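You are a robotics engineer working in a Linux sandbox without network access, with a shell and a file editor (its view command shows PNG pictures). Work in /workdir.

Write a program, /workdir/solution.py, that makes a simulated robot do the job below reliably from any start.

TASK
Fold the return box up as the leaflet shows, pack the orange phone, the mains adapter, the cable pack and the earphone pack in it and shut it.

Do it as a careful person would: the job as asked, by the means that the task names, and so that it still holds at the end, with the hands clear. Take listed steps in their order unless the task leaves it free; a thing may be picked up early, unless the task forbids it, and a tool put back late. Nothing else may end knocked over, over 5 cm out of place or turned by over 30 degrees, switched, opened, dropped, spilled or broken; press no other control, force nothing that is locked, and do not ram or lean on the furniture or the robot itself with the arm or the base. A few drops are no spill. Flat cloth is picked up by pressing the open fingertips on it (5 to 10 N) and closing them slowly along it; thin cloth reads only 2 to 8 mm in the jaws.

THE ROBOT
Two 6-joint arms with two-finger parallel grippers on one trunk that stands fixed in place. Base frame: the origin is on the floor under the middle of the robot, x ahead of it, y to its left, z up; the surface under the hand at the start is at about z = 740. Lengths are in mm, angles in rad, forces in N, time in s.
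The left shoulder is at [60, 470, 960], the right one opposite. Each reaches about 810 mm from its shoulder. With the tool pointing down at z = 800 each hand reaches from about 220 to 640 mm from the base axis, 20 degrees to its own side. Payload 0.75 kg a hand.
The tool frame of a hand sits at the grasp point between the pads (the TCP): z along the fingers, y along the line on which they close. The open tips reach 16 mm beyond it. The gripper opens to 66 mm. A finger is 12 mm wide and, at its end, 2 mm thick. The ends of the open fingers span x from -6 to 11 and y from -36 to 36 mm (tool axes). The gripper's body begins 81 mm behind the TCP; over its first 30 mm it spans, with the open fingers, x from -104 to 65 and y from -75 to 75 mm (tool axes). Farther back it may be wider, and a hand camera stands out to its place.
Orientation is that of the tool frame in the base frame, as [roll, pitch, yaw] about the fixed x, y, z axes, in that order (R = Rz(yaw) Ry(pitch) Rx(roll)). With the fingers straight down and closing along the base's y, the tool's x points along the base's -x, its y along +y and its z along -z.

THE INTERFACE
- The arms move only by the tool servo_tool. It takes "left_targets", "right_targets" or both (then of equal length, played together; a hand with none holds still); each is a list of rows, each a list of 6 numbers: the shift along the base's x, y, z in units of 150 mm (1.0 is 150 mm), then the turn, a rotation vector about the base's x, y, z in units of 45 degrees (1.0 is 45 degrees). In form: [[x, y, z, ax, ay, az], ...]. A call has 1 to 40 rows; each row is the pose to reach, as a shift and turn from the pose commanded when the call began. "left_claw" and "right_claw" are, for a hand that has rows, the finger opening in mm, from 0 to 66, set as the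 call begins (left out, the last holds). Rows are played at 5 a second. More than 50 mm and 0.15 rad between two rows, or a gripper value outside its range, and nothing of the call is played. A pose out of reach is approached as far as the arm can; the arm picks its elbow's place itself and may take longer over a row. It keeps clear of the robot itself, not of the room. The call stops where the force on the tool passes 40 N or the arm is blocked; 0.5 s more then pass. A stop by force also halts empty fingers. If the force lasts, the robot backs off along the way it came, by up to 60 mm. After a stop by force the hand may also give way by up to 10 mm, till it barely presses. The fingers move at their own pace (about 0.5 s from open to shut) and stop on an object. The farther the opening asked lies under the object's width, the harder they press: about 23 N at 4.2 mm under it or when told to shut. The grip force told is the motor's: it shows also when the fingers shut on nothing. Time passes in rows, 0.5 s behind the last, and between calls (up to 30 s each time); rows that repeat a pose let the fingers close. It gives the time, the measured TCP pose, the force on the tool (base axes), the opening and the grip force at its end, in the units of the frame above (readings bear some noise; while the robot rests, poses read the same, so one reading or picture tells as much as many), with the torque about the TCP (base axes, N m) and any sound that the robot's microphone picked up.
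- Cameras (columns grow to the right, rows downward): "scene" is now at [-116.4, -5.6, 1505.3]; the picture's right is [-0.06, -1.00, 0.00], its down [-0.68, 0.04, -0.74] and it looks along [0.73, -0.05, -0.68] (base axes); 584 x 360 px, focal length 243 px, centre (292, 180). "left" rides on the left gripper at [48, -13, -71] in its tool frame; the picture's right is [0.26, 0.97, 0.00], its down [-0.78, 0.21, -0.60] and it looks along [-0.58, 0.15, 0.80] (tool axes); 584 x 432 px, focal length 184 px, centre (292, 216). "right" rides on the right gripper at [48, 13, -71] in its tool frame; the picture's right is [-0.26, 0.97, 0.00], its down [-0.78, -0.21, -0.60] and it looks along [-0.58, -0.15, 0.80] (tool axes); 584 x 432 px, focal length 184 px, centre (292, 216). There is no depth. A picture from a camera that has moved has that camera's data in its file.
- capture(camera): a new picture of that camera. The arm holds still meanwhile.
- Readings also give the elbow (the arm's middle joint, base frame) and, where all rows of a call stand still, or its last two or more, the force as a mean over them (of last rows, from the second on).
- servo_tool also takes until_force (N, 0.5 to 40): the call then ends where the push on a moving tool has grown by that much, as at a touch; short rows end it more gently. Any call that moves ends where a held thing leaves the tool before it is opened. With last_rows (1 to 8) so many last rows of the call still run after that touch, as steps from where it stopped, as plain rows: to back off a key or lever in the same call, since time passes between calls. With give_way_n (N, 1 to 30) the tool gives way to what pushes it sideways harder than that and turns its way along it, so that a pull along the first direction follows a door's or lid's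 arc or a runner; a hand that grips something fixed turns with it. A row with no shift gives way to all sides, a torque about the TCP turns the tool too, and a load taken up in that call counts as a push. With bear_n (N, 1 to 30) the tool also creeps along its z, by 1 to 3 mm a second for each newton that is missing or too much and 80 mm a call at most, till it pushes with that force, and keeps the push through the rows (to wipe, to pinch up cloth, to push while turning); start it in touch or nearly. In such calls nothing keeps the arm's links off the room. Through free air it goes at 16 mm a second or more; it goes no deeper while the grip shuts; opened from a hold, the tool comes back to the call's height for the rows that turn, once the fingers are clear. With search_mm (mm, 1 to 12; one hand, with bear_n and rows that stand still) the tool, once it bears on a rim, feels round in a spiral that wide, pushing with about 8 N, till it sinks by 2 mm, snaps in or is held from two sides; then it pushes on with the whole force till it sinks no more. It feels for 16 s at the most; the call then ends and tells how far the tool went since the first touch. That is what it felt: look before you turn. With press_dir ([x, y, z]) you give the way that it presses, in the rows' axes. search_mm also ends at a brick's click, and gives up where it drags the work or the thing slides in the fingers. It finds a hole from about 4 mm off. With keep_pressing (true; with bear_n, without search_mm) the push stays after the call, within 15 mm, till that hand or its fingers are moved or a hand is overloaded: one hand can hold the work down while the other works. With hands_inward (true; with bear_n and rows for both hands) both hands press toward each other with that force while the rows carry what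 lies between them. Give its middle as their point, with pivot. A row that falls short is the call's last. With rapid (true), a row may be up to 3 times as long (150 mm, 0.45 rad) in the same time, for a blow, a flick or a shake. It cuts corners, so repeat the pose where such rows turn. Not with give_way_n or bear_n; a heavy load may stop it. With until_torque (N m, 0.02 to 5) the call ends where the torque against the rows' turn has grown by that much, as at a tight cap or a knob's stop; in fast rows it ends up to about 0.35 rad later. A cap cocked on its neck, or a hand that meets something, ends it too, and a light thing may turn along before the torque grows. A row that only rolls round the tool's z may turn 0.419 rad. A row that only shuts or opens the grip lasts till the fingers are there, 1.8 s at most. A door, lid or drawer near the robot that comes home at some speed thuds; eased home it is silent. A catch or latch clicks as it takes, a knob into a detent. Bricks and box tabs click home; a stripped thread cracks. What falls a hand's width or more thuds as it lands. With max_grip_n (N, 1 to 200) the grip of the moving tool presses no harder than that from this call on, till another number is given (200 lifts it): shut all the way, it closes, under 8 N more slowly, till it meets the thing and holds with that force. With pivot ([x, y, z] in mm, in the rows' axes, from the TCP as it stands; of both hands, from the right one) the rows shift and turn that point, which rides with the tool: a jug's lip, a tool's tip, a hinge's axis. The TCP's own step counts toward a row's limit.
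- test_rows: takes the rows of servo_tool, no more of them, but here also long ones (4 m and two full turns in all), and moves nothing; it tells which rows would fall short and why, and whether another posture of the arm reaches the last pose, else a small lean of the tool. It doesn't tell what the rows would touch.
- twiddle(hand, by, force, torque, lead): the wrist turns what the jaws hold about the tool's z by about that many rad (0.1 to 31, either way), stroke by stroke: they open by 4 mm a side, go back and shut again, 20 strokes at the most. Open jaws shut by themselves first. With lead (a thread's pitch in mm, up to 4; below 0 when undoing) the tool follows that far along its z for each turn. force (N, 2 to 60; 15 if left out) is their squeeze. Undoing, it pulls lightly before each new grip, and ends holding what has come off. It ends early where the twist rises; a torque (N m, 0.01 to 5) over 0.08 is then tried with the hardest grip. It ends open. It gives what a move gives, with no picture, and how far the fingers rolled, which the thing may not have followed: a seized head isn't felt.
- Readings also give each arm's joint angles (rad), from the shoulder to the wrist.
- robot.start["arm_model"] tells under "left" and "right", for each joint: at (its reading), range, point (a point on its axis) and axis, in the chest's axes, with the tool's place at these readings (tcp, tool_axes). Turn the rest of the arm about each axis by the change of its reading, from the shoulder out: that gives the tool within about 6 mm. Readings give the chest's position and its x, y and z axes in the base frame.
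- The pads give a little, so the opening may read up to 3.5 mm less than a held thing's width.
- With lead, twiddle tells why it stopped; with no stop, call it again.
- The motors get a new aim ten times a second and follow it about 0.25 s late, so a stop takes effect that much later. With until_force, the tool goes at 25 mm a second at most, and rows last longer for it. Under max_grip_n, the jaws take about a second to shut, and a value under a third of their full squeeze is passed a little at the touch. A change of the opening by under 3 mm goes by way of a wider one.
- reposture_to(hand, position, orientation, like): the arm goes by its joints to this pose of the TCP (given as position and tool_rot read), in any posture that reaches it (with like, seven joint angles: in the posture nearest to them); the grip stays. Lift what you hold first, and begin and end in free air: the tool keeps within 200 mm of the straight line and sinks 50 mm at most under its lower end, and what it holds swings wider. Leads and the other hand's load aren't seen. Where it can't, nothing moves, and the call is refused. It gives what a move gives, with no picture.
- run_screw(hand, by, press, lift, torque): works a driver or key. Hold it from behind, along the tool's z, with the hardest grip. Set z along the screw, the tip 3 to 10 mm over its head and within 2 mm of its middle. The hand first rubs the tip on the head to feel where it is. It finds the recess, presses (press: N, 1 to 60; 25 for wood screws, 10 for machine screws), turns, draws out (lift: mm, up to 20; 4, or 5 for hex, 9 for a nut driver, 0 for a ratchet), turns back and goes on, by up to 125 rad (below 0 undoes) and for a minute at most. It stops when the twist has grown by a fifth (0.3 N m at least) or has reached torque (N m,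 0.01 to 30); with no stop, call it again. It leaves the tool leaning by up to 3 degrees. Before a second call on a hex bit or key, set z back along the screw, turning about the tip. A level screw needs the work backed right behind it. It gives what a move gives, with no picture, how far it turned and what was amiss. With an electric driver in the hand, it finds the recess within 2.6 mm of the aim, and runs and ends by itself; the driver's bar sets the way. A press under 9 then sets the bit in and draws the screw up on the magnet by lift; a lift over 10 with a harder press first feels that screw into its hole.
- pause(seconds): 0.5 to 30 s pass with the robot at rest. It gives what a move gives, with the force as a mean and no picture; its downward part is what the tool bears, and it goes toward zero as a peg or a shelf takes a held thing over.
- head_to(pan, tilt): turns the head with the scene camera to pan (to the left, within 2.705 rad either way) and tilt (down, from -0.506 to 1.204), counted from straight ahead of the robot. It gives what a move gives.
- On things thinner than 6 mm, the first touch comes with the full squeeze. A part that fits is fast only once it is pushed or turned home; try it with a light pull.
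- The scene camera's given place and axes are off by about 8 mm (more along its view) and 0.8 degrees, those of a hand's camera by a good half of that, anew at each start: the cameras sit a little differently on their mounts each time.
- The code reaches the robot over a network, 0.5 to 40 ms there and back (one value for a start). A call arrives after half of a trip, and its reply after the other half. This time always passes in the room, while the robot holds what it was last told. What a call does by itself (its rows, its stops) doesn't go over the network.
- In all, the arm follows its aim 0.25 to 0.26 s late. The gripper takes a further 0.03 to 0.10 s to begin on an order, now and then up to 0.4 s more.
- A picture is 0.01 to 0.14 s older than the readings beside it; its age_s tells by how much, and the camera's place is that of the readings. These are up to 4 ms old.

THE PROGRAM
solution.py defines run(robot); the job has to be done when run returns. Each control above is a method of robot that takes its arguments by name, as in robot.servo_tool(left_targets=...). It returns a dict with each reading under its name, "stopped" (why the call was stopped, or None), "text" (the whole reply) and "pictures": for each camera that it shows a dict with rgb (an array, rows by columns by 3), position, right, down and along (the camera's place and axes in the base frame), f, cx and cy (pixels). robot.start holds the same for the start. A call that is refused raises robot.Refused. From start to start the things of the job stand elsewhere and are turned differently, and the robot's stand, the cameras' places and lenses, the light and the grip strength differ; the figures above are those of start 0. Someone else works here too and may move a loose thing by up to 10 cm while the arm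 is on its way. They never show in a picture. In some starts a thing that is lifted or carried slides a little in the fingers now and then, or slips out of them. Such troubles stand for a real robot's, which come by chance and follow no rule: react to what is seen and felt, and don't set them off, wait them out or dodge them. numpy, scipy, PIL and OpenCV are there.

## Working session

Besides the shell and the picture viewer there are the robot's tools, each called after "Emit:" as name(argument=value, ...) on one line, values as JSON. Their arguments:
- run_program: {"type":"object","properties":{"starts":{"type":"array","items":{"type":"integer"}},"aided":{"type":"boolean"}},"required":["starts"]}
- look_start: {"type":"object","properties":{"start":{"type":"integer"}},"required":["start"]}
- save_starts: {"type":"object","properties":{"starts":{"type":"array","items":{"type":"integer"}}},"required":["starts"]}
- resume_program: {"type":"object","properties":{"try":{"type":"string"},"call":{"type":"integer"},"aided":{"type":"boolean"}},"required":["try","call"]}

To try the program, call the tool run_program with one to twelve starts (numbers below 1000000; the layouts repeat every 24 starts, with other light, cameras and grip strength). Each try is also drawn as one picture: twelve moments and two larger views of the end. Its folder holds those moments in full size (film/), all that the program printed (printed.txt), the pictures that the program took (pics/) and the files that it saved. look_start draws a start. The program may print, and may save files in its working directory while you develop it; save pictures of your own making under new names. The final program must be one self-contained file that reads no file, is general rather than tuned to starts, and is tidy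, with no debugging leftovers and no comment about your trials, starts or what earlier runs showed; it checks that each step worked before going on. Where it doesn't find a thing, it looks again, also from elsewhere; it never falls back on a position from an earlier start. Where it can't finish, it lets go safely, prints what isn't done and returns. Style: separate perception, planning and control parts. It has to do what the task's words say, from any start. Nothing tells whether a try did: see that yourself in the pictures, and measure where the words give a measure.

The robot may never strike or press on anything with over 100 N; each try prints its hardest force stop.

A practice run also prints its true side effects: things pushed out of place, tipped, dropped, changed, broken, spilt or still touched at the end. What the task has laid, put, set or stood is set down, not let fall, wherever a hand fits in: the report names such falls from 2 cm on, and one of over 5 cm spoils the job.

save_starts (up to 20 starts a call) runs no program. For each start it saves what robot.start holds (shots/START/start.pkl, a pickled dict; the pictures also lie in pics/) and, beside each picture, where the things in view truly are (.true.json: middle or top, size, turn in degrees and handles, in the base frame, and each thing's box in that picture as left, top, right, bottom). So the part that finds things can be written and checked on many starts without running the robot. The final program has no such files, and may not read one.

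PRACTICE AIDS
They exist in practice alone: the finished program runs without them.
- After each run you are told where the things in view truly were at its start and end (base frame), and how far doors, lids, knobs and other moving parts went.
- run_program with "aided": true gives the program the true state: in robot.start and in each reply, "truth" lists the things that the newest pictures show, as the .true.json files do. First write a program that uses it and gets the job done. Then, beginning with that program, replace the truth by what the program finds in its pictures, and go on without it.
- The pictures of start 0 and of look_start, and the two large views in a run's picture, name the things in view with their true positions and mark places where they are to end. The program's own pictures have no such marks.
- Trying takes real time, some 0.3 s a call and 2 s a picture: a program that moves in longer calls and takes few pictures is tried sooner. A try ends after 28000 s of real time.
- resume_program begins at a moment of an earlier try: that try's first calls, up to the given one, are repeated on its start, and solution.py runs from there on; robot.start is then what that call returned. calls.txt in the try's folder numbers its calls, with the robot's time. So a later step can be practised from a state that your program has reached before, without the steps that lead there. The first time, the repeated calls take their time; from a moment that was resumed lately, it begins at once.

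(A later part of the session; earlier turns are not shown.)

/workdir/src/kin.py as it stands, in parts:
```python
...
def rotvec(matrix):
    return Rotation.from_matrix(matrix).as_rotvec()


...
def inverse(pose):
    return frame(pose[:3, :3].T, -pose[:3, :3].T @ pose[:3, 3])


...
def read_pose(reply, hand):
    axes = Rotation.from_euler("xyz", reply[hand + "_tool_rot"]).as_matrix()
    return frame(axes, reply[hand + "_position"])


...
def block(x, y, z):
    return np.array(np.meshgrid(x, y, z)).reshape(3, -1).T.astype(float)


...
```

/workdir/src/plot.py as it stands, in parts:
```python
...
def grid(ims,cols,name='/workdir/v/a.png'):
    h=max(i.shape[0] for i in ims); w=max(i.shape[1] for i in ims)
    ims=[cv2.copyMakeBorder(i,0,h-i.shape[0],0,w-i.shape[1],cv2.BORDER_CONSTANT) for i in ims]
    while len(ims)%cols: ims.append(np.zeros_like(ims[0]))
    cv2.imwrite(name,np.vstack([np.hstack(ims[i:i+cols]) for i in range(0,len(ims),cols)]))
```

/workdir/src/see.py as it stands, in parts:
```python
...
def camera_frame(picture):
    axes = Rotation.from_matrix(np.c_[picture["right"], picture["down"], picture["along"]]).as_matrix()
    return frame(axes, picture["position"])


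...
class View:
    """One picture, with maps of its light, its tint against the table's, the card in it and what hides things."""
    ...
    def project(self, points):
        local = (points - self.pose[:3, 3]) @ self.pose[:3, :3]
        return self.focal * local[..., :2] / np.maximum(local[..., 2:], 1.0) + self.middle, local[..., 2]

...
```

```bash
cd /workdir && cat src/job.py src/devjob.py src/dev.py src/rec.py
```

```text
from devjob import *
from types import SimpleNamespace

HOME = np.array([405.0, 0.0])


SHOWN = {}
def changed(b):
    """Only what moved since the last line."""
    out = [f"[{b.place[0,3]:.0f} {b.place[1,3]:.0f} {b.yaw:.0f}]"] + ([f"t{b.tilt} z{b.z:.0f}"] if b.tilt else [])
    for n, v in b.angles.items():
        if abs(v - SHOWN.get(n, 0)) > 1.5: SHOWN[n] = v; out.append(f"{abbr(n)}{v:.0f}")
    return ' '.join(out)

class Job:
    def __init__(self, robot):
        self.robot = robot
        self.arms = Arms(robot)
        self.box = TrueBox()
        self.box.update(robot.start)
        self.hands = Hands(self.arms, self.box)
        for h in HANDS:
            self.arms[h].offsets = OFF0[h]
            self.arms[h].goal = self.arms[h].pose()
        self.front, self.back = HANDS if self.box.place[1, 1] < 0 else HANDS[::-1]

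    def look(self, *cameras):
        if 'dry' in os.getcwd(): return
        for c in cameras:
            self.box.update(self.robot.capture(camera=c))
        if not cameras:
            self.box.update(self.arms.reply)

    def rep(self, tag):
        import copy
        b = copy.deepcopy(self.box); b.update(self.arms.reply); r = self.arms.reply
        say(tag, *[f"{h[0]}{Hands.tip(SimpleNamespace(arms=self.arms,box=b,level=self.hands.level),h).round().astype(int)}F{(b.place[:3,:3].T @ self.arms[h].force).round().astype(int)}w{self.arms[h].opening:.0f}g{r[h+'_finger_force']:.0f}".replace('  ',' ').replace('  ',' ') for h in HANDS],
            (r['stopped'] or '')[:40], 'OOR' * ('out of reach' in r['text']), r.get('sound') or r.get('sounds') or '', changed(b))

    def wait(self, seconds):
        while seconds > 0:
            self.arms.reply = self.robot.pause(seconds=min(seconds, 30)); seconds -= 30
        for h in HANDS: self.arms[h].read(self.arms.reply)

    def centre_blank(self):
        for attempt in range(3):
            if np.linalg.norm(self.box.place[:2, 3] - HOME) < 8 and abs(self.box.yaw - 180) < 3: break
            self.drag(25 if attempt else 85)
        self.look('scene')

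    def drag(self, height):
        hands, box = self.hands, self.box
        holds = {self.front: hold_stance(0, -90, (0, -15), 8), self.back: hold_stance(0, 160, (0, 15), 8)}
        hands.land(holds, height); self.rep('landed')
        hands.play({h: [s.but(push=s.push / 2), s] for h, s in holds.items()})
        start = box.place
        turn = -np.arctan2(-start[1, 0], -start[0, 0])
        shift = np.r_[HOME - start[:2, 3], 0]
        count = int(max(np.linalg.norm(shift) + 200 * abs(turn), 1) / 6) + 1
        places = [frame(rot(UP * turn * k / count) @ start[:3, :3], start[:3, 3] + shift * k / count) for k in range(1, count + 1)]
        paths, push = {}, {}
        for h, s in holds.items():
            paths[h] = [displaced(s.pose(p, h)[0], np.r_[hands.level[h] * UP, 0, 0, 0]) for p in places]
            way = unit(paths[h][-1][:3, 3] - paths[h][0][:3, 3])
            push[h] = s.push + way * 7
        self.arms.follow(paths, push=push); self.rep('dragged')
        for h in HANDS: self.arms[h].settle()
        hands.rise(HANDS, 25); self.look(); self.rep('up')

    def steps(self, hand, rows, n, names, **kw):
        out = []
        for k in range(0, len(rows), n):
            self.hands.play({hand: rows[k:k + n]}, rest=0, **kw); self.look()
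            t = self.hands.tip(hand)
            out.append('/'.join(f"{self.box.angles[x]:.0f}" for x in names) + f"@{t[0]:.0f},{t[1]:.0f},{t[2]:.0f}w{self.arms[hand].opening:.0f}g{self.arms[hand].grip:.0f}")
        say('  ', *out)

    def prise(self, hand, edge, top, grip, height=85):
        hands, arm, rest = self.hands, self.arms[hand], [self.box.angles[n] for n in edge.names]
        flat = np.zeros(len(top))
        landed = hands.land({hand: edge.stance(flat, gap=5.0)}, height, depth=14)
        hands.nudge(hand, [-edge.outward * min(k, 8) for k in range(2, 18, 2)], 0, max_grip_n=grip)
        self.rep(f'shut {landed}')
        shift = (hands.tip(hand) - edge.corner(flat)) * [1, 1, 0]
        if 'dry' in os.getcwd(): shift, arm.opening = 0 * shift, 36
        rows = [s.but(shift) for s in edge.prise(flat, top, grip, arm.opening)]
        hands.stance[hand] = rows[0]
        self.steps(hand, rows, 4, edge.names)
        hands.nudge(hand, [np.zeros(3)] * 10); self.rep('waited')
        good = arm.grip > 1.5 and arm.opening > 1.5
        hands.nudge(hand, [np.zeros(3)] * 2, WIDE, max_grip_n=200); hands.stance[hand] = rows[-1].but(opening=WIDE)
        hands.go({hand: edge.stance(np.array(top) * 0.6, gap=14).but(15 * UP)}, 10); self.look(); self.rep(f'let go {good}')
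        if 'dry' in os.getcwd(): self.box.angles.update(zip(edge.names, np.array(top) * .5))

    def sweep(self, hand, edge, keys, ramp=RAMP, hold=4):
        hands, rest = self.hands, [self.box.angles[n] for n in edge.names]
        rows = edge.sweep([rest] + keys, ramp)
        hands.travel({hand: edge.stance(rest, 10, 8)}, 20, 6)
        hands.play({hand: [rows[0].but(edge.outward * 3, push=-2 * UP)] + rows}, rest=3); self.rep('top'); self.wait(hold); self.rep('held')
        back = int(0.5 * len(rows) * sum(keys[-1]) / (sum(keys[-1]) - sum(rest))) + 2
        hands.play({hand: [s.but(push=(0, 0, 0), opening=rows[-1].opening) for s in rows[::-1]][1:back]}, touch=[hand]); self.look(); self.rep('back')
        if 'dry' in os.getcwd(): self.box.angles.update(zip(edge.names, np.array(keys[-1]) * .6))

    def fold(self, hand, edge, lift, keys, ramp=RAMP, grip=10, hold=4):
        for attempt in range(8):
            if edge.corner([self.box.angles[n] for n in edge.names])[2] > 6: break
            if attempt == 7: raise RuntimeError('prise')
            self.prise(hand, edge, lift, grip, 25 if attempt else 85)
        self.sweep(hand, edge, keys, ramp, hold)

    def fold_sides(self):
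        hands = self.hands
        hands.hold(self.back, hold_stance(-45, 22, (0, 38), 18))
        self.fold(self.front, Edge(["near side"], 8 * EY, (0, -25)), [34], [[138]])
        hands.rise(HANDS, 70); self.look()
        hands.travel({self.back: hold_stance(-110, 60, (0, 44)).but(85 * UP)})
        hands.hold(self.front, hold_stance(40, 15, (0, -35), 18))
        self.fold(self.back, Edge(["far side"], 45 * EY, (0, 36)), [34], [[138]])
        hands.rise(HANDS, 70); self.look('scene')

    def fold_ears(self):
        hands = self.hands
        for end, hand, holder, sign, top in (("front", self.front, self.back, -1, 132), ("back", self.back, self.front, 1, 146)):
            hands.travel({hand: Stance((60, sign * 120, 90), (0, sign * 25), EY)})
            hands.hold(holder, hold_stance(0, -sign * 8, (0, -sign * 28), 16)); self.look()
            for side in SIDES:
                name = f"{side} {end} ear"
                rows = ear_swing(name, self.box.angles[f"{side} side"] + 4, top)
                hands.travel({hand: rows[0]})
                self.steps(hand, rows, 3, [name, f'{side} side'], touch=[hand]); self.rep('top'); self.wait(3)
                hands.play({hand: rows[-2:-9:-1]}, touch=[hand]); self.look()
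            hands.rise(HANDS, 80); self.look('scene')

    def lift_front(self):
        hands = self.hands
        hands.travel({self.front: Stance((0, -170, 90), (0, 0), EX)})
        hands.hold(self.back, hold_stance(0, 42, (0, 44)).but(opening=30)); self.look()
        hand, edge = self.front, Edge(FRONT, 0 * EY, (8, 0))
        for attempt in range(5):
            if edge.corner([self.box.angles[n] for n in edge.names])[2] > 3: break
            if attempt == 4: raise RuntimeError('prise')
            self.prise(hand, edge, [0, 25, 22], 9, 25 if attempt else 85)

    def raise_front(self):
        hands, hand, edge = self.hands, self.front, Edge(FRONT, 0 * EY, (8, 0))
        rows = plough(edge, 110, 78, 108)
        hands.land({hand: rows[0].but(push=(0, 0, 0))}, 25); self.rep('landed')
        self.steps(hand, rows, 4, FRONT, touch=[hand])
        hands.play({hand: rows[-1:]}, rest=15); self.rep('top')
        hands.play({hand: [s.but(push=(0, 0, 0)) for s in rows[:-12:-1]]}, touch=[hand]); self.look(); self.rep('back')
        hands.go({hand: hands.stance[hand].but(-25 * EY + 20 * UP)})
        if 'dry' in os.getcwd(): self.box.angles.update(zip(FRONT, (55, 15, 20)))

    def roll_front(self):
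        hands, hand = self.hands, self.front
        rows = roll_over([self.box.angles[n] for n in FRONT])
        hands.travel({hand: rows[0].but(-6 * EY + 6 * UP, push=(0, 0, 0))}, 80)
        out = []
        def after(err, extra):
            self.look(); t = hands.tip(hand); a = self.box.angles
            if t[2] < 78 and t[1] > -70: out.append('/'.join(f"{a[x]:.0f}" for x in FRONT) + f" e{max(a['near front ear'], a['far front ear']):.0f}s{a['far side']:.0f}@{t[1]:.0f},{t[2]:.0f}p{extra[1]:.0f},{extra[2]:.0f}g{self.arms[hand].grip:.0f};")
        hands.guide(hand, rows, after=after); say('  ', *out); self.rep('down')

    def tab(self):
        a = self.box.angles
        t = apply(folded(a)['inner wall'], [0, -179.5, 0])
        return '/'.join(f"{a[x]:.0f}" for x in FRONT) + f" T{t[1]:.1f},{t[2]:.1f}"

    def sounds(self):
        x = [x for x in self.arms.reply['text'].split('\n') if not re.match(r'(clock|left|right|chest|head|truth)', x) and x.strip()]
        if x: say(x)

    def lock_front(self):
        hands, hand = self.hands, self.front
        hands.guide(hand, reach_behind())
        self.look(); self.rep('behind')
        self.steps(hand, pinch_wall(), 1, FRONT, touch=[hand])
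        hands.nudge(hand, [(0, 0, 0)] * 3, 0); self.look(); self.rep('pinched')
        assert self.arms[hand].opening < 12
        hands.nudge(hand, [(0, 0, -1), (0, 0, -2), (0, 0, -3)] + [(0, 0, -4)] * 4, 0, max_grip_n=3)
        centre = hands.tip(hand) * [1, 1, 0]
        hands.nudge(hand, [(0, 0, 0)] * 3, 24, max_grip_n=200)
        over = Stance(centre, (0, 0), EX, opening=24); hands.stance[hand] = over; self.arms[hand].settle()
        hands.play({hand: [over.but(z * UP) for z in (10, 25, 45, 65)]})
        over = over.but(3.5 * EY, opening=0)
        hands.play({hand: [over.but(z * UP) for z in (65, 62, 59, 56)] + [over.but(51 * UP, push=-p * UP) for p in (4, 8, 12, 16, 20, 24)]}); self.sounds()
        hands.rise(HANDS, 90); self.look('scene'); assert self.box.angles['wall top'] > 78 or 'dry' in os.getcwd()

    def spot(self, x, y, yaw=0.0):
        """A place for the box; y and yaw count toward the front's side."""
        sign = 1 if self.front == 'left' else -1
        return frame(rot(UP * np.radians(-yaw * sign)) @ np.diag([-1.0, -sign, 1]), [x, sign * y, TABLE_Z + HALF_CARD])

    def slide_box(self, goal, let_go=True):
        hands, hand, start = self.hands, self.front, self.box.place
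        hands.travel({hand: wall_grip()})
        hands.play({hand: [wall_grip(0)]}, rest=3, touch=[hand])
        step = difference(goal, start)
        count = int((np.linalg.norm(step[:3]) + 200 * abs(step[5])) / 12) + 1
        path = [displaced(wall_grip(0).pose(displaced(start, step * (k + 1) / count), hand)[0], np.r_[hands.level[hand] * UP, 0, 0, 0]) for k in range(count)]
        self.arms.follow({hand: path}, touch=[hand]); self.look()
        if 'dry' in os.getcwd(): self.box.place = goal
        self.rep('slid')
        if let_go: self.let_wall_go()

    def let_wall_go(self):
        self.hands.nudge(self.front, [(0, 0, 0)] * 3, 34); self.hands.stance[self.front] = wall_grip()
        self.hands.rise([self.front], 90); self.look()

    def to_lid(self):
        self.hands.travel({self.back: Stance((60, 200, 110), (0, 20), EY)})
        self.slide_box(self.spot(405, 130)); self.look('scene')

    def crease_wings(self):
        hands = self.hands
        hands.travel({self.front: Stance((136, 150, 100), (7, -30), EY)})
        hands.hold(self.back, hold_stance(-60, 220, (0, 42))); self.look()
        self.fold(self.front, Edge(["near wing"], 0 * EY, (0, -30)), [34], [[175]])
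        hands.rise(HANDS, 70); self.look('scene')

    def crease_flap(self):
        hands = self.hands
        hands.travel({self.back: Stance((-136, 250, 90), (-7, 40), EY)})
        hands.hold(self.front, hold_stance(0, 172, (0, -43))); self.look()
        self.fold(self.back, Edge(["far wing"], 28 * EY, (0, 40)), [34], [[165]])
        hands.travel({self.back: Stance((-60, 330, 90), (0, 25), EX + EY)})
        self.fold(self.back, Edge(["flap"], 0 * EY, (10, 0), 24), [34], [[126]], 30)
        hands.rise(HANDS, 90); self.look('scene')

    def push_ears(self):
        hands, hand = self.hands, self.back
        hands.travel({hand: Stance((0, 400, 110), (10, 7), EX)})
        self.slide_box(self.spot(390, 0), False)
        for side in SIDES:
            name = f"{side} back ear"
            rows = ear_swing(name, 90, 164, lean=35)[8:]
            hands.travel({hand: rows[0]})
            self.steps(hand, rows, 4, [name, f'{side} side'], touch=[hand]); self.wait(4)
            hands.play({hand: rows[-2:-10:-1]}, touch=[hand]); self.look(hand)

    def raise_back(self):
        hands, hand = self.hands, self.back
        flap = self.box.angles['flap']
        hands.travel({hand: on_flap(0, flap, 30)}); self.look(hand)
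        keys = blend([(0, flap, 0), (4, flap - 2, 5), (42, flap - 9, 5)], 7)
        rows = [on_flap(b, f, 0, p) for b, f, p in keys]
        hands.play({hand: rows[:1] * 3}, touch=[hand]); self.steps(hand, rows, 3, ['back wall', 'lid', 'flap'], touch=[hand]); self.wait(3); self.look('scene'); self.rep('lifted')
        hands.play({hand: rows[-2:4:-1] + [on_flap(20, flap, 36)] * 3}, touch=[hand]); self.look(); self.rep('open')
        hands.go({hand: on_flap(20, flap, 36).but((0, -20, 45))}); self.look(hand); self.rep('off')
        rows = push_lid([(6, 0), (20, 20), (92, 20)])
        hands.travel({hand: rows[0].but((0, 60, 0))}, 150); self.look(hand); self.rep('behind')
        self.steps(hand, rows, 2, ['back wall', 'lid', 'flap'], touch=[hand]); self.wait(4)
        hands.play({hand: rows[:4:-1]}, touch=[hand]); hands.go({hand: rows[5].but((0, 60, 0))})
        self.let_wall_go(); self.look('scene', hand)

    def pack(self):
        hands = self.hands
        spots = {'orange phone': (-27, -21), 'mains adapter': (58, -21), 'cable pack': (36, 35), 'earphone pack': (-38, 35)}; offs = {'cable pack': -18, 'earphone pack': 14}
        for name, (x, y) in spots.items():
            t = self.box.items[name]; hand = 'left' if t['centre'][1] > 0 else 'right'
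            yaw = np.radians(t['yaw'] + 90 * (t['size'][1] > t['size'][0])); width = min(t['size'][:2])
            if np.array([np.cos(yaw), np.sin(yaw)]) @ (SHOULDERS[hand][:2] - t['centre'][:2]) < 0: yaw += np.pi
            place = frame(rot(UP * yaw), [*t['centre'][:2], TABLE_Z])
            off = offs.get(name, 0); lean = 5 if off else 15; grip = Stance((off, 0, 5), (lean, 0), EX, opening=WIDE)
            arm = self.arms[hand]; other = HANDS[hand == 'left']
            down = displaced(grip.pose(place, hand)[0], np.r_[hands.level[hand] * UP, 0, 0, 0]); over = displaced(down, np.r_[90 * UP, 0, 0, 0])
            via = frame(over[:3, :3], [420, 330 * np.sign(t['centre'][1]), 960]); up = hands.lifted(hand, 200)
            self.arms.follow({hand: line(arm.goal, up) + line(up, via) + line(via, over) + line(over, displaced(down, np.r_[40 * UP, 0, 0, 0]))}, {hand: WIDE}); self.arms.go({hand: down}, 12)
            self.arms.follow({hand: []}, {hand: 0}, rest=3, touch=[hand]); f0 = arm.force
            hands.stance[hand] = grip.but(opening=0); self.arms.follow({hand: line(down, over) + line(over, via)})
            put = Stance((x + off, y, 7.5), (lean, 0), EX)
            hands.travel({hand: put.but(15 * UP)}, 200 if hand == self.back else 110, 25); hands.go({hand: put}, 5, touch=[hand]); self.look(); self.rep(name)
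            hands.play({hand: [put.but(opening=width + 6)]}, rest=2, touch=[hand]); hands.rise([hand], 200)
            self.arms.go({hand: via}); self.look('scene'); say(apply(inverse(self.box.place), self.box.items[name]['centre']), self.box.items[name]['yaw'], self.box.items[name]['tilt'])

    def bring_lid(self):
        hands, hand = self.hands, self.back
        a = self.box.angles
        rows = push_lid([(a['back wall'] - 6, a['lid']), (92, 24)], along=110) + push_lid([(92, 30), (91, 38)], along=90) + push_lid([(91, 45)], along=70) + push_lid([(90, 52), (89, 64)], along=55, lean=44)
        hands.travel({self.front: backstop(-1).but(-8 * EY)}, 120); hands.go({self.front: backstop(-1)}, 5)
        hands.travel({hand: rows[0].but((0, 60, 0))}, 240); self.look(hand)
        self.steps(hand, rows, 3, ['back wall', 'lid', 'far wing'], touch=[hand]); self.look('scene'); self.rep('over')

    def shut(self):
        hands, f, b = self.hands, self.front, self.back
        names = ['back wall', 'lid', 'flap']
        flap = self.box.angles['flap']
        hands.go({f: backstop(-1).but((0, -50, 10))})
        hands.travel({f: astride_corner(62, flap, 5)}, 140, 8); self.rep('astride')
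        hands.go({b: hands.stance[b].but((0, 70, 10))}); self.rep('left')
        hands.travel({b: backstop(1).but(12 * EY)}, 70); self.look(); hands.go({b: backstop(1).but(-1 * EY)}, 5, touch=[b]); self.rep('backed')
        for l, p in ((64, flap + 5), (64, 90), (64, 104), (64, 118), (68, 118), (72, 118), (76, 116), (79, 114)):
            hands.play({f: [astride_corner(l, p, push=3)]}, rest=1, touch=[f]); self.rep('')
        self.look(f)
        hands.play({f: [astride_corner(79, 90, 6)]}, touch=[f]); hands.rise([f], 100); self.rep('free')
        press = Stance((0, -45, 51), (0, -25), EY, opening=WIDE, lowest=True)
        hands.travel({f: press.but(50 * UP)}, 100)
        hands.go({f: press}, 6, touch=[f]); hands.play({f: [press.but(push=-8 * UP)]}, rest=2); self.sounds(); self.rep('down')
        self.wait(4); self.look('scene')
        hands.go({b: backstop(1).but(20 * EY)})
        hands.rise(HANDS, 150); self.rep('up'); self.wait(30); self.look('scene', f, b); self.rep('end')
from dev import *
from hands import *
import os,glob,time
NAMES={'front wall':'front wall','wall top':'wall top','inner wall':'inner wall','back wall':'back wall','lid':'lid','lid flap':'flap'}
for a,b in (('side','side'),('front ear','front ear'),('back ear','back ear'),('lid wing','wing')):
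    NAMES['right '+a]='near '+b; NAMES['left '+a]='far '+b
def abbr(n): return ''.join(w[0] for w in n.split()).upper() if ' ' in n else n
class TrueBox:
    def __init__(s): s.angles={n:0. for n in PANELS if n!='base'}; s.place=None; s.items={}; s.seen=[]
    def update(s,r):
        T=truth(r); b=T.get('return box')
        for n,t in T.items():
            if 'size' in t and 'centre' in t and n!='return box': s.items[n]=t
        if not b: return
        flip=abs(b['yaw'])<90
        def nm(n):
            n=NAMES[n]
            return n.replace('near','@').replace('far','near').replace('@','far') if flip else n
        parts={nm(n[11:]):t for n,t in T.items() if 'now' in t and n[11:] in NAMES}; s.seen=list(parts)
        for n,t in parts.items(): s.angles[n]=t['now']
        F=folded(s.angles); yaw=np.radians(b['yaw']); M=np.diag([-1. if flip else 1,1,1])
        P=[np.zeros(3)]+[apply(F[PANELS[n].parent],PANELS[n].hinge) for n in parts if PANELS[n].parent in list(parts)+['base'] and 'ear' not in n and 'wing' not in n]
        Q=[b['centre']]+[t['pivot'] for n,t in parts.items() if PANELS[n].parent in list(parts)+['base'] and 'ear' not in n and 'wing' not in n]
        P=(np.array(P)@M)[:,:2]; Q=np.array(Q)[:,:2]; p,q=P-P.mean(0),Q-Q.mean(0)
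        yaw=np.arctan2((p[:,0]*q[:,1]-p[:,1]*q[:,0]).sum()+3000*np.sin(yaw),(p*q).sum()+3000*np.cos(yaw)); R=rot([0,0,yaw])
        s.place=frame(R@M,[*(Q.mean(0)-R[:2,:2]@P.mean(0)),741.5]); s.yaw=np.degrees(yaw)%360; s.tilt=b['tilt']; s.z=b['centre'][2]
    def __str__(s): return f"[{s.place[0,3]:.0f} {s.place[1,3]:.0f} {s.yaw:.1f}"+(f" t{s.tilt} z{s.z:.0f}" if s.tilt else '')+"] "+' '.join(f'{abbr(n)}{v:.0f}'+('' if n in s.seen else '?') for n,v in s.angles.items() if abs(v)>.6)
def staged(Job,stages):
    def run(robot):
        rec=Rec(robot); first=0; base=0
        if os.path.exists('/workdir/from.txt'):
            r,name=open('/workdir/from.txt').read().split()
            job,base=pickle.load(open(glob.glob('/workdir/runs/'+r+'*')[0]+f'/{name}.snap','rb')); job.__class__=Job; job.robot=job.arms.robot=rec; job.hands.__dict__={**Hands(job.arms,job.box).__dict__,**job.hands.__dict__}; first=stages.index(name)+1
        else: job=Job(rec)
        try:
            for name in stages[first:]:
                getattr(job,name)(); say('==',name,'call',base+rec.n,'clock',job.arms.reply['clock'],'out',job.box)
                job.robot=job.arms.robot=None; pickle.dump((job,base+rec.n),open(f'{name}.snap','wb')); job.robot=job.arms.robot=rec
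        except Exception:
            import traceback; say(traceback.format_exc(-4)); job.rep('failed')
        finally: rec.save(); robot.head_to(pan=2.0, tilt=-0.5)
    return run
from ctl import *
from rec import Rec
import pickle
np.set_printoptions(precision=1,suppress=True,linewidth=200)
DOWN=np.diag([-1.,1,-1])
TIP=frame(None,[2,0,16])
def az(h,p): return np.arctan2(p[1]-(470 if h=='left' else -470),p[0]-60)
def tool(p,heading,tilt,roll=0,tip=(2,0,16)):
    R=rot([0,0,heading])@rot([0,-np.radians(tilt),0])@rot([0,0,np.radians(roll)])@DOWN
    return frame(R,np.array(p,float)-R@np.array(tip,float))
def wrap(main):
    def run(robot):
        robot=Rec(robot)
        try: main(robot)
        finally: robot.save()
    return run
OFF0={'left':np.radians([-0.44,0.2,-0.4,0.69,1.08,-1.54]),'right':np.radians([-0.09,0.66,-0.8,-1.08,1.4,-2.02])}
import builtins
def say(*a):
    with open('out.txt','a') as f: builtins.print(*a,file=f)
SHORT={'right front ear':'RFE','left front ear':'LFE','right back ear':'RBE','left back ear':'LBE','right side':'RS','left side':'LS','front wall':'FW','wall top':'WT','inner wall':'IW','back wall':'BW','lid':'LID','lid flap':'FLAP','right lid wing':'RW','left lid wing':'LW'}
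def truth(r): return {t['name']:t for t in r.get('truth',[])}
def angles(r): return {SHORT[n[11:]]:t['now'] for n,t in truth(r).items() if 'now' in t and n[11:] in SHORT}
def boxpose(r):
    b=truth(r)['return box']; return frame(rot([0,0,np.radians(b['yaw'])]),[*b['centre'][:2],741.5])
def state(r):
    b=truth(r).get('return box',{}); return f"box {b.get('centre')} {b.get('yaw')} t{b.get('tilt')} ".replace('.0','')+' '.join(f'{k}{v:.0f}' for k,v in sorted(angles(r).items()) if abs(v)>.5)
def wedge(p,heading,tilt,roll,w=66):
    T=tool(p,heading,tilt,roll); s=-1 if T[2,1]>0 else 1
    return tool(p,heading,tilt,roll,(4,s*(w/2+1),16))
def arc(B,piv,out,a,r): 
    a=np.radians(a); return apply(B,np.array([*piv,0])+r*(np.cos(a)*np.array([*out,0])+np.sin(a)*UP))
import pickle, os, glob, numpy as np
class Rec:
    """Logs all calls; if /workdir/resume.txt says 'run n', the first n calls are answered from that run's log."""
    def __init__(s, robot):
        s.r=robot; s.start=robot.start; s.Refused=robot.Refused; s.n=0; s.old=[]
        if os.path.exists('/workdir/resume.txt'):
            run,n=open('/workdir/resume.txt').read().split()
            log=[l for l in pickle.load(open(glob.glob('/workdir/runs/'+run+'*')[0]+'/log.pkl','rb')) if l[0]!='note']
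            s.start=log[0][2]; s.old=log[1:int(n)+1]
        s.log=[('start',{},s.strip(s.start))]
    def strip(s,r):
        r=dict(r)
        if r.get('pictures'): r['pictures']={c:dict(p) for c,p in r['pictures'].items()}
        return r
    def __getattr__(s,name):
        f=getattr(s.r,name)
        def call(**kw):
            if s.n<len(s.old):
                assert s.old[s.n][0]==name,(s.n,name); kw,r=s.old[s.n][1:]
            else: r=f(**kw)
            s.n+=1; s.log.append((name,kw,s.strip(r))); return r
        return call
    def note(s,tag,val): s.log.append(('note',tag,val))
    def save(s): pickle.dump(s.log,open('log.pkl','wb'))
```

```bash
cd /workdir && python tcal.py 069_start7 069_start0 069_start3 069_start9 069_start16 069_start19 && cat dry.py src/clash.py src/opt.py src/plot.py show.py last.sh && ls runs | tail -20 && ls shots/0 shots/0/pics && cat shots/0/pics/*scene*.true.json | head -c 5000
```

```text
069_start7 s227/0.97 l167/0.93 l142/0.97 l146/0.92 l136/0.95 l132/0.97 l16/1.00 l68/0.96 l57/0.98 l58/0.97 r103/0.94 r76/0.91 r87/0.95 r78/0.97 r110/0.95 r100/0.96 r107/0.93 r25/1.00 r80/1.00 2s
   box err [-7.8  1.4] -0.24 L [ 0.3 -0.2  0.7 -0.7  0.3 -1.5] R [-1.4 -0.5  0.7  3.8  1.7 -3.4] mounts [-3.1 -1.3  6.4] [ 4.2 -1.   1.3] [ 5.5  0.6 -3.8] 
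069_start0 s225/0.83 l126/0.94 l129/0.70 l126/0.78 l120/0.72 l147/0.88 l72/0.97 l91/0.90 l19/0.95 l0/0.00! r112/0.81 r120/0.85 r105/0.82 r85/0.84 r128/0.85 r54/1.00 r76/0.92 r20/0.95 r0/0.00! 2s
   box err [-5.5 -1.7] -0.28 L [ 0.  -0.2  0.1  0.9  1.  -1.5] R [ 0.1 -0.1  0.5 -0.9  1.  -1.6] mounts [ 0.4  1.1 -5.6] [-0.8  4.9  1. ] [-3.3  9.  -1. ] 
069_start3 s229/0.79 l170/0.93 l139/0.91 l135/0.89 l127/0.87 l120/0.97 l15/1.00 l67/0.99 l23/0.96 l38/1.00 r109/0.78 r62/0.85 r64/0.81 r74/0.85 r95/0.93 r101/0.97 r122/0.90 r13/1.00! r19/1.00 2s
   box err [5.2 2.2] 0.57 L [-0.7  0.3 -0.5  0.3  0.5  2.5] R [ 1.   0.2 -0.4 -0.9 -2.5 -0.9] mounts [-1.7  2.6 -3.1] [-2.1  2.6 -1. ] [5.7 0.5 9.5] 
069_start9 s228/0.98 l121/0.97 l103/0.93 l106/0.92 l85/0.94 l162/0.94 l93/0.92 l123/0.93 l17/1.00 l52/0.98 r133/0.98 r122/0.96 r123/0.98 r115/0.94 r171/0.95 r84/0.98 r112/0.91 r0/0.00! r69/0.97 2s
   box err [5.8 3.9] 0.38 L [ 0.9  0.4 -0.1 -3.7 -1.4 -0.6] R [-0.1  0.3 -0.8  1.4 -1.2  0.3] mounts [ 0.3 -1.2  2. ] [-3.6 -2.4 -2. ] [-1.2  3.3  5.8] 
069_start16 s229/0.96 l164/0.98 l140/0.94 l145/0.92 l126/0.95 l169/0.98 l32/1.00 l68/0.94 l0/0.00! l0/0.00! r101/0.90 r87/0.93 r92/0.93 r89/0.93 r130/0.91 r107/0.98 r135/0.88 r43/0.95 r89/0.96 2s
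   box err [-1.4  2.8] 0.58 L [-0.3  0.5 -0.4 -0.8  2.5  0.1] R [ 1.5 -0.  -0.1 -2.3 -1.1 -1.7] mounts [ 1.8 -2.3  3.5] [-1.5  1.1  4.1] [  2.2   5.8 -17.2] 
069_start19 s219/0.65 l108/0.94 l86/0.97 l89/0.75 l93/0.90 l76/0.97 l53/1.00 l99/0.97 l0/0.00! l0/0.00! r111/0.90 r94/0.88 r94/0.83 r97/0.81 r69/0.91 r52/0.98 r87/0.91 r17/1.00 r16/1.00 1s
   box err [3.9 0.3] -0.09 L [-0.2 -0.  -0.1  1.1 -1.5 -0.5] R [ 0.   0.2 -0.6 -0.2 -0.2  0.4] mounts [ 0.1  3.5 -7.5] [-3.5  1.5  0.3] [ 0.1 -0.1 10.9] 
import sys,pickle,runpy,os,json; sys.path.insert(0,'/workdir/src')
from kin import *; import ctl, traceback
from clash import hand_gap
np.set_printoptions(precision=2,suppress=True,linewidth=200)
class Fake:
    class Refused(Exception): pass
    def __init__(s,start):
        s.start=start; s.r=dict(start); s.arm={h:ctl.Arm(start,h) for h in HANDS}; s.n=0
        s.cmd={h:s.arm[h].told for h in HANDS}; s.q={h:s.arm[h].q for h in HANDS}; s.lo={h:[] for h in HANDS}
    def servo_tool(s,**k):
        s.n+=1; r=dict(s.r); r['stopped']=None
        n=len(k.get('left_targets',k.get('right_targets'))); gaps=[]
        for i in sorted(set(list(range(0,n,3))+[n-1])):
            T=[displaced(s.cmd[h],np.array(k[h+'_targets'][i])*ctl.ROW_UNITS) if h+'_targets' in k else s.cmd[h] for h in HANDS]
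            w=[k.get(h+'_claw',r[h+'_gripper_width']) for h in HANDS]
            if np.linalg.norm(T[0][:3,3]-T[1][:3,3])<300: gaps.append(hand_gap(T[0],w[0],T[1],w[1]))
        if gaps and min(gaps)<30: print(f'call {s.n} gap {min(gaps):.0f}',[f.name for f in traceback.extract_stack() if 'job.py' in f.filename][1:])
        for h in HANDS:
            if h+'_targets' not in k: continue
            c0=s.cmd[h]; a=s.arm[h]; rows=k[h+'_targets']; assert 1<=len(rows)<=40
            for row in rows:
                s.cmd[h]=displaced(c0,np.array(row)*ctl.ROW_UNITS); s.q[h],_=a.chain.solve(s.cmd[h],s.q[h]); s.lo[h].append(s.q[h])
            q=s.q[h]+a.weight_torques(s.q[h])[0]*np.array([0,2.9,1.5,10,10,0])*1e-3
            P=a.chain.forward(q)[0]; r[h+'_position']=list(P[:3,3]); r[h+'_tool_rot']=list(Rotation.from_matrix(P[:3,:3]).as_euler('xyz')); r[h+'_joint angles']=list(np.insert(q,2,0))
            if h+'_claw' in k: r[h+'_gripper_width']=k[h+'_claw']
        s.r=r; return r
    def capture(s,camera): return s.r
    def pause(s,seconds): return s.r
    def head_to(s,**k): return s.r
if __name__=='__main__':
    n=sys.argv[1]; st=pickle.load(open(f'/workdir/shots/{n}/start.pkl','rb')) if n.isdigit() else pickle.load(open(n,'rb'))[0][2]
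    if n.isdigit(): st['truth']=json.load(open(f'/workdir/shots/{n}/pics/000_scene.true.json'))['things']
    os.makedirs('/tmp/dry',exist_ok=True); os.chdir('/tmp/dry'); open('out.txt','w'); f=Fake(st)
    if os.path.exists('/workdir/from.txt'):
        import glob, job; r,name=open('/workdir/from.txt').read().split(); j,base=pickle.load(open(glob.glob('/workdir/runs/'+r+'*')[0]+f'/{name}.snap','rb')); print('resume at call',base)
        f.r=dict(j.arms.reply)
        for h in HANDS: f.cmd[h]=j.arms[h].told; f.q[h]=j.arms[h].q
    try: runpy.run_path('/workdir/solution.py')['run'](f)
    finally:
        for h in HANDS:
            if f.lo[h]: Q=np.array(f.lo[h]); print(h,'min',Q.min(0),'max',Q.max(0),'last',Q[-1],'minabs q4',np.abs(Q[:,4]).min().round(2))
        print(f.n,'calls')
from plan import *
import cv2
def boxpts(x,y,z,n=12):
    g=[np.linspace(a,b,max(2,int(abs(b-a)/n)+1)) for a,b in (x,y,z)]
    return np.array(np.meshgrid(*g)).reshape(3,-1).T
BODY=np.r_[boxpts((-40,25),(-75,75),(-111,-81)),boxpts((-104,-40),(-30,30),(-155,-100)),boxpts((25,66),(-35,35),(-108,-72)),boxpts((-30,30),(-35,35),(-200,-111))]
def fingers(w,top=16):
    P=[]
    for z in np.arange(top,-75,-4):
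        t=np.interp(z,[-70,-40,-20,-5,16],[29,22.5,14,8,2]); x0=np.interp(z,[-62,-40,16],[-32,-23,-1]); x1=np.interp(z,[-62,-40,16],[30,19,9]); g=(16-z)*.078
        for s in(1,-1):
            for y in(g,max(t,g+2)): P+=[(x,s*(w/2+y),z) for x in np.linspace(x0,x1,4)]
    return np.array(P)
def panel_gap(pts,angles):
    best=(1e9,'')
    for n,F in folded(angles).items():
        p=apply(inverse(F),pts); poly=PANELS[n].outline.astype('f4'); lo,hi=poly.min(0),poly.max(0)
        d=np.linalg.norm(np.c_[np.maximum(np.maximum(lo-p[:,:2],p[:,:2]-hi),0),p[:,2]],axis=1).min()-1.5
        best=min(best,(round(d),n))
    return best
def hand_gap(T1,w1,T2,w2):
    from scipy.spatial import cKDTree
    return cKDTree(apply(T1,np.r_[BODY,fingers(w1)])).query(apply(T2,np.r_[BODY,fingers(w2)]))[0].min()
from clash import *
from ctl import Arm
import pickle, itertools
from scipy.spatial import cKDTree
ST=pickle.load(open('/workdir/shots/0/start.pkl','rb')); CH={h:Chain(ST,h) for h in HANDS}
def spot(x,y,yaw=0,sign=1): return frame(rot(UP*np.radians(-yaw*sign))@np.diag([-1.,-sign,1]),[x,sign*y,741.5])
def ik(h,T):
    c=CH[h]; q=c.zero.copy(); T0=c.forward(q)[0]; s=difference(T,T0)
    for k in range(1,7): q,m=c.solve(displaced(T0,s*k/6),q)
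    return q,m
def reach(h,T):
    """mm left before the arm is stretched, |q4|"""
    c=CH[h]; w=apply(T@inverse(c.tool),c.points[4]); L=np.linalg.norm(c.points[2]-c.points[1])+np.linalg.norm(c.points[4]-c.points[2])
    q,m=ik(h,T); return round(L-np.linalg.norm(w-[60,470*(1 if h=='left' else -1),c.points[1][2]])), round(q[4],2), m<1
def cloud(s,h,place,top=16):
    T=s.pose(place,h)[0]; return apply(inverse(place)@T,np.r_[BODY,fingers(s.opening,top)])
def gap(hold,hh,rows,wh,place):
    tree=cKDTree(cloud(hold,hh,place)); return round(min(tree.query(cloud(r,wh,place))[0].min() for r in rows))
def pgap(s,h,place,angles,top=-4): 
    return panel_gap(cloud(s,h,place,top),angles)
def work(edge,top=131,ramp=RAMP): return [edge.stance([0],gap=5),edge.stance([30],opening=5),edge.stance([20],gap=14).but(15*UP)]+edge.sweep([[15],[top]],ramp)[::4]+edge.sweep([[15],[top]],ramp)[-1:]
BOXED={'near side':90,'far side':90,'near front ear':90,'far front ear':90,'near back ear':80,'far back ear':80,'front wall':90,'wall top':90,'inner wall':90}
def search(rows,wh,P,angles,xs,ys,n=4,leans=(0,20,30,38,44),opening=WIDE):
    hh=HANDS[wh=='left']; tree=cKDTree(np.vstack([cloud(r,wh,P) for r in rows])); out=[]
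    for x,y,l,kind in itertools.product(xs,ys,leans,range(4)):
        H=Stance((x,y,1.5),[(0,l),(0,-l),(l,0),(-l,0)][kind],EY if kind<2 else EX,opening=opening,lowest=True)
        g=round(tree.query(cloud(H,hh,P))[0].min())
        if g<12: continue
        p=pgap(H,hh,P,angles,-10)
        if p[0]<6: continue
        r=reach(hh,H.pose(P,hh)[0])
        if r[0]>25 and r[2] and abs(r[1])>.25: out.append((min(g,40)+2*min(p[0],15)+min(r[0],50)/3,x,y,tuple(H.lean.tolist()),'YYXX'[kind],g,p,r[0],float(r[1])))
    for o in sorted(out,reverse=True)[:n]: print('   ',*o[1:])
import cv2, numpy as np
COL=[(200,60,0),(0,0,220),(0,150,0),(150,0,150),(0,140,200),(120,120,0),(80,80,80),(200,0,200)]
def panel(series,title='',w=420,h=200,dots=False):
    im=np.full((h,w,3),255,np.uint8)
    S=[(np.arange(len(s)),np.array(s,float)) if not isinstance(s,tuple) else (np.array(s[0],float),np.array(s[1],float)) for s in series]
    xs=np.concatenate([s[0] for s in S]); ys=np.concatenate([s[1] for s in S])
    x0,x1,y0,y1=np.nanmin(xs),np.nanmax(xs)+1e-9,np.nanmin(ys),np.nanmax(ys)+1e-9
    X=lambda x:int(40+(x-x0)/(x1-x0)*(w-50)); Y=lambda y:int(h-16-(y-y0)/(y1-y0)*(h-32))
    if y0<0<y1: cv2.line(im,(40,Y(0)),(w,Y(0)),(190,190,190),1)
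    if x0<0<x1: cv2.line(im,(X(0),0),(X(0),h),(190,190,190),1)
    for (x,y),c in zip(S,COL*3):
        P=[(X(a),Y(b)) for a,b in zip(x,y) if np.isfinite(b)]
        if not dots: cv2.polylines(im,[np.array(P)],False,c,1,cv2.LINE_AA)
        for p in P: cv2.circle(im,p,2 if dots else 1,c,-1)
    t=lambda s,p:cv2.putText(im,s,p,0,0.38,(0,0,0),1,cv2.LINE_AA)
    t(title,(60,11)); t(f'{y1:.3g}',(0,20)); t(f'{y0:.3g}',(0,h-16)); t(f'{x0:.3g}',(40,h-2)); t(f'{x1:.3g}',(w-40,h-2))
    return im
def grid(ims,cols,name='/workdir/v/a.png'):
    h=max(i.shape[0] for i in ims); w=max(i.shape[1] for i in ims)
    ims=[cv2.copyMakeBorder(i,0,h-i.shape[0],0,w-i.shape[1],cv2.BORDER_CONSTANT) for i in ims]
    while len(ims)%cols: ims.append(np.zeros_like(ims[0]))
    cv2.imwrite(name,np.vstack([np.hstack(ims[i:i+cols]) for i in range(0,len(ims),cols)]))
import sys,pickle,os,glob; sys.path.insert(0,'/workdir/src')
from plot import *
# show.py run cols scale idx...   (scene pictures are cropped and doubled)
if os.path.exists('/workdir/v/a.png'): os.remove('/workdir/v/a.png')
run=sorted(glob.glob('/workdir/runs/*'))[-1] if sys.argv[1]=='-' else glob.glob('/workdir/runs/'+sys.argv[1]+'*')[0]
log=pickle.load(open(run+'/log.pkl','rb')); caps=[(a['camera'],r['pictures'][a['camera']]['rgb'][...,::-1]) for n,a,r in log if n=='capture']
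sc=float(sys.argv[3]); ims=[]
for i in ([int(x) for x in sys.argv[4:]] or range(len(caps))):
    c,im=caps[i]
    if c=='scene': im=cv2.resize(im[100:316,150:442],(584,432),interpolation=cv2.INTER_CUBIC)
    im=(255*(im/255.)**0.8).astype('uint8')
    im=cv2.resize(im,None,fx=sc,fy=sc,interpolation=cv2.INTER_AREA if sc<1 else cv2.INTER_CUBIC); cv2.putText(im,f'{i} {c}',(5,18),0,.6,(0,255,255),2); ims.append(im)
grid(ims,int(sys.argv[2]))
#!/bin/bash
ls -d /workdir/runs/* | sort | tail -1
055_start0
056_start0
057_start0
058_start0
059_start0
060_start0
061_start0
062_start0
063_start0
064_start0
065_start0
066_start0
067_start0
068_start0
069_start0
069_start16
069_start19
069_start3
069_start7
069_start9
shots/0:
pics
start.pkl

shots/0/pics:
000_left.json
000_left.png
000_left.true.json
000_right.json
000_right.png
000_right.true.json
000_scene.json
000_scene.png
000_scene.true.json
{"time_s": 0.0, "things": [{"name": "return box", "centre": [408.0, 26.0, 741.0], "size": [198.0, 148.0, 3.0], "yaw": 165.0, "tilt": 0, "foot_top_z": [740.0, 743.0], "box": [249, 215, 301, 267]}, {"name": "orange phone", "centre": [404.0, 377.0, 748.0], "size": [46.0, 108.0, 16.0], "yaw": 114.0, "tilt": 0, "foot_top_z": [740.0, 756.0], "box": [170, 230, 189, 259]}, {"name": "return box inside", "top": [408.0, 24.0, 743.0], "size": [171.0, 111.0], "yaw": 165.0}, {"name": "mains adapter", "centre": [635.0, 276.0, 751.0], "size": [38.0, 50.0, 22.0], "yaw": 11.0, "tilt": 0, "foot_top_z": [740.0, 762.0], "box": [211, 193, 224, 202]}, {"name": "cable pack", "centre": [383.0, -351.0, 750.0], "size": [70.0, 46.0, 20.0], "yaw": -24.0, "tilt": 0, "foot_top_z": [740.0, 760.0], "box": [372, 226, 388, 248]}, {"name": "earphone pack", "centre": [629.0, -350.0, 749.0], "size": [62.0, 44.0, 19.0], "yaw": 174.0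, "tilt": 0, "foot_top_z": [740.0, 759.0], "box": [356, 185, 368, 197]}, {"name": "return box right front ear", "centre": [314.0, 154.0, 741.0], "handles": [[324.0, 175.0, 741.0]], "moves": "turns", "axis": [0.97, -0.25, 0.0], "pivot": [306.0, 126.0, 741.0], "now": -0.0, "shut_open": [90.0, 0.0], "box": [229, 257, 249, 272]}, {"name": "return box right side", "centre": [288.0, 57.0, 741.0], "moves": "turns", "axis": [0.25, 0.97, 0.0], "pivot": [312.0, 51.0, 741.0], "now": 0.0, "shut_open": [90.0, 0.0], "box": [245, 259, 290, 281]}, {"name": "return box front wall", "centre": [433.0, 122.0, 741.0], "moves": "turns", "axis": [0.97, -0.25, 0.0], "pivot": [427.0, 98.0, 741.0], "now": -0.0, "shut_open": [90.0, 0.0], "box": [235, 213, 264, 260]}, {"name": "return box wall top", "centre": [440.0, 149.0, 741.0], "moves": "turns", "axis": [0.97, -0.25, 0.0], "pivot": [439.0, 145.0, 741.0], "now": -0.0, "shut_open": [90.0, 0.0], "box": [234, 214, 252, 256]}, {"name": "return box inner wall", "centre": [447.0, 175.0, 741.0], "handles": [[451.0, 191.0, 741.0]], "moves": "turns", "axis": [0.97, -0.25, 0.0], "pivot": [441.0, 152.0, 741.0], "now": -0.0, "shut_open": [90.0, 0.0], "box": [221, 213, 251, 256]}, {"name": "return box lid", "centre": [359.0, -160.0, 741.0], "moves": "turns", "axis": [-0.97, 0.25, 0.0], "pivot": [377.0, -93.0, 741.0], "now": -0.0, "shut_open": [90.0, 0.0], "box": [306, 223, 350, 276]}, {"name": "return box right lid wing", "centre": [249.0, -134.0, 741.0], "handles": [[232.0, -142.0, 741.0]], "moves": "turns", "axis": [0.25, 0.97, 0.0], "pivot": [268.0, -136.0, 741.0], "now": 0.0, "shut_open": [90.0, 0.0], "box": [308, 268, 346, 286]}, {"name": "return box lid flap", "centre": [337.0, -246.0, 741.0], "handles": [[333.0, -258.0, 741.0]], "moves": "turns", "axis":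 [-0.97, 0.25, 0.0], "pivot": [342.0, -227.0, 741.0], "now": 0.0, "shut_open": [90.0, 0.0], "box": [348, 229, 361, 274]}, {"name": "return box right back ear", "centre": [264.0, -38.0, 741.0], "handles": [[263.0, -59.0, 741.0]], "moves": "turns", "axis": [-0.97, 0.25, 0.0], "pivot": [270.0, -11.0, 741.0], "now": 0.0, "shut_open": [90.0, 0.0], "box": [287, 267, 307, 282]}, {"name": "return box back wall", "centre": [383.0, -70.0, 741.0], "moves": "turns", "axis": [-0.97, 0.25, 0.0], "pivot": [389.0, -46.0, 741.0], "now": -0.0, "shut_open": [90.0, 0.0], "box": [291, 220, 314, 269]}]}
```

View /workdir/v/a.png

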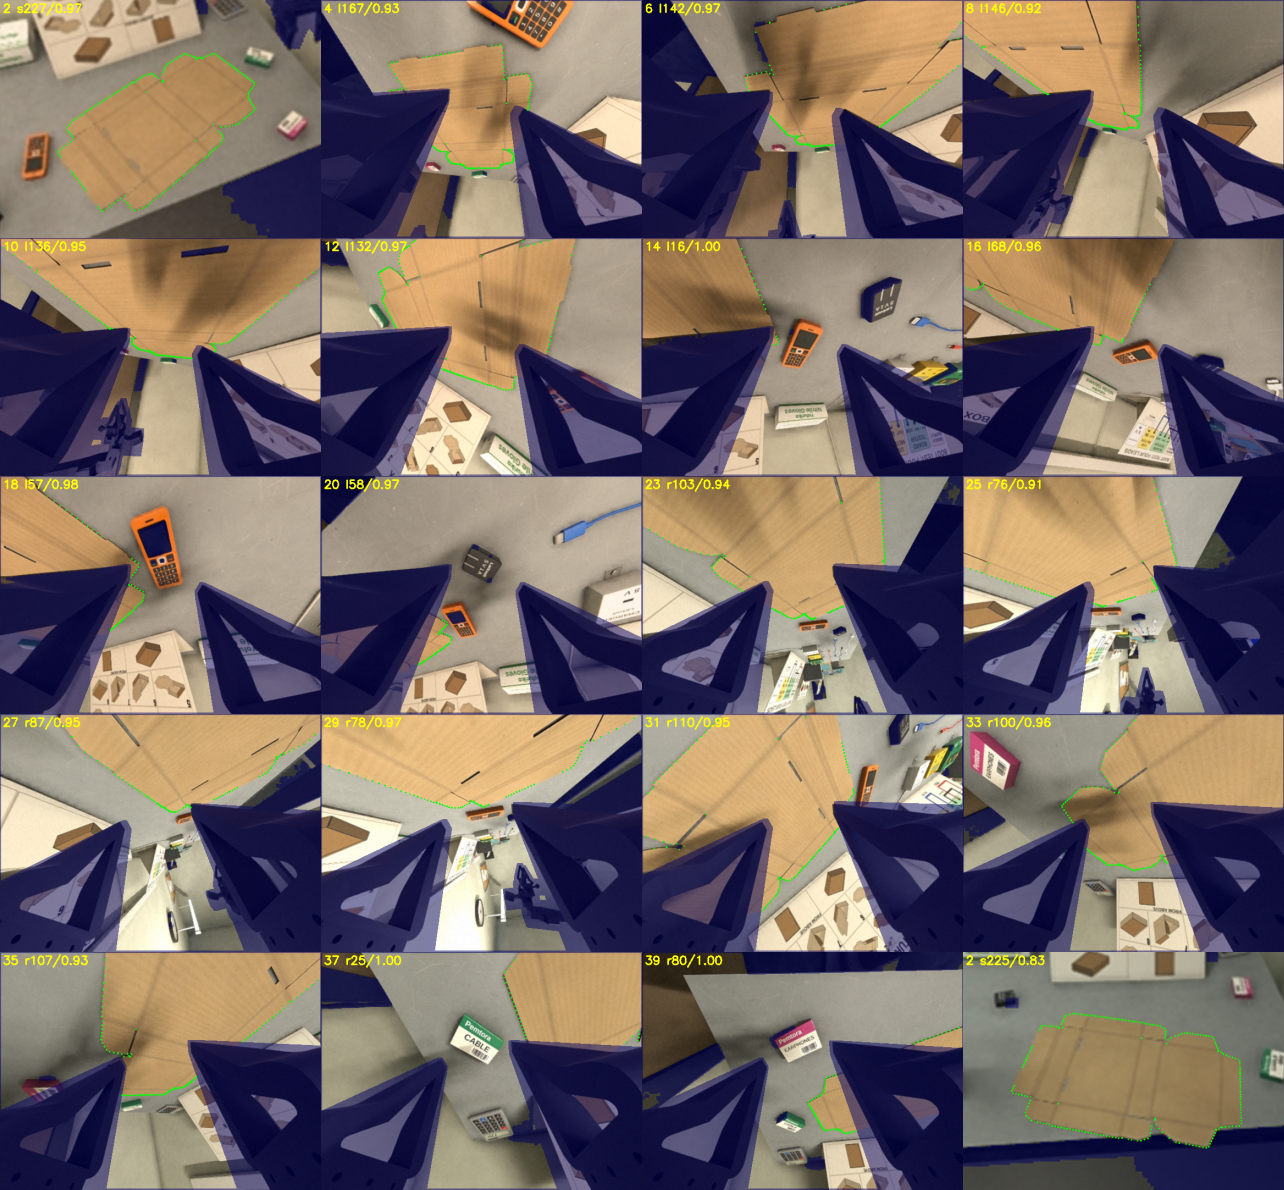

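```bash
cd /workdir && cat tv.py && cat > tf.py <<'E'
import sys,pickle; sys.path.insert(0,'src')
from dev import *; from see import *; from plot import grid
ims=[]
for n in (0,1,2,3,4,5):
    st=pickle.load(open(f'shots/{n}/start.pkl','rb'))
    for h in HANDS:
        p=st['pictures'][h]; M=inverse(read_pose(st,h))@camera_frame(p)
        print(n,h,M[:3,3],np.degrees(rotvec(M[:3,:3])),p['f'],p['cx'],p['cy'],st[h+'_gripper_width'])
        if n>2: continue
        v=View(h,p); v.pose=M
        for s in(-1,1):
            c=v.project(np.array([4,s*34,16.]))[0].round().astype(int)
            im=cv2.resize(p['rgb'][c[1]-25:c[1]+35,c[0]-30:c[0]+30,::-1],None,fx=5,fy=5,interpolation=cv2.INTER_NEAREST).copy()
            im=(255*(im/255.)**.6).astype('u1')
            for P in block((-1,9),(s*33,s*35),16):
                q=(v.project(P)[0]-c+[30,25]+.5)*5; cv2.circle(im,tuple(q.round().astype(int)),2,(0,0,255),-1)
            ims.append(im)
grid(ims,4)
E
python tf.py
```

```text
import sys,pickle; sys.path.insert(0,'src')
from model0 import *
from plot import *
ims=[]
for n in range(int(sys.argv[1]),int(sys.argv[2])):
    st=pickle.load(open(f'shots/{n}/start.pkl','rb')); p=st['pictures']['scene']
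    X,Y=np.meshgrid(np.arange(850,150,-3.),np.arange(620,-620,-3.),indexing='ij')
    uv,_=proj(cam_pose(p),p,np.c_[X.ravel(),Y.ravel(),0*X.ravel()+740])
    im=samp(p['rgb'],uv.reshape(*X.shape,2))[...,::-1].copy(); cv2.putText(im,str(n),(4,16),0,.6,(0,255,255),2); ims.append(im)
grid(ims,3)
0 left [ 48.8 -12.2 -70.5] [-31.1 -24.1  72.4] 184.4 292.0 216.0 65.9
0 right [ 47.5  13.  -70.3] [-25.7 -33.4 100.8] 184.4 292.0 216.0 65.9
1 left [ 47.2 -12.5 -70.6] [-31.1 -24.   72.4] 184.4 292.0 216.0 66.0
1 right [ 48.2  12.3 -70.2] [-25.7 -33.5 100.7] 184.4 292.0 216.0 66.0
2 left [ 49.3 -13.3 -70.5] [-31.2 -23.9  72.5] 184.4 292.0 216.0 65.9
2 right [ 48.2  13.6 -70.2] [-25.7 -33.3 100.8] 184.4 292.0 216.0 65.9
3 left [ 48.  -13.2 -70.5] [-31.1 -24.1  72.4] 184.4 292.0 216.0 66.0
3 right [ 48.2  13.1 -70.6] [-25.7 -33.6 100.8] 184.4 292.0 216.0 66.0
4 left [ 47.4 -13.2 -70.8] [-31.1 -23.9  72.4] 184.4 292.0 216.0 65.9
4 right [ 48.7  12.8 -70.6] [-25.7 -33.4 100.8] 184.4 292.0 216.0 65.9
5 left [ 49.3 -13.6 -70.4] [-31.2 -24.   72.5] 184.4 292.0 216.0 66.0
5 right [ 48.3  13.3 -70.3] [-25.7 -33.4 100.8] 184.4 292.0 216.0 66.0
```

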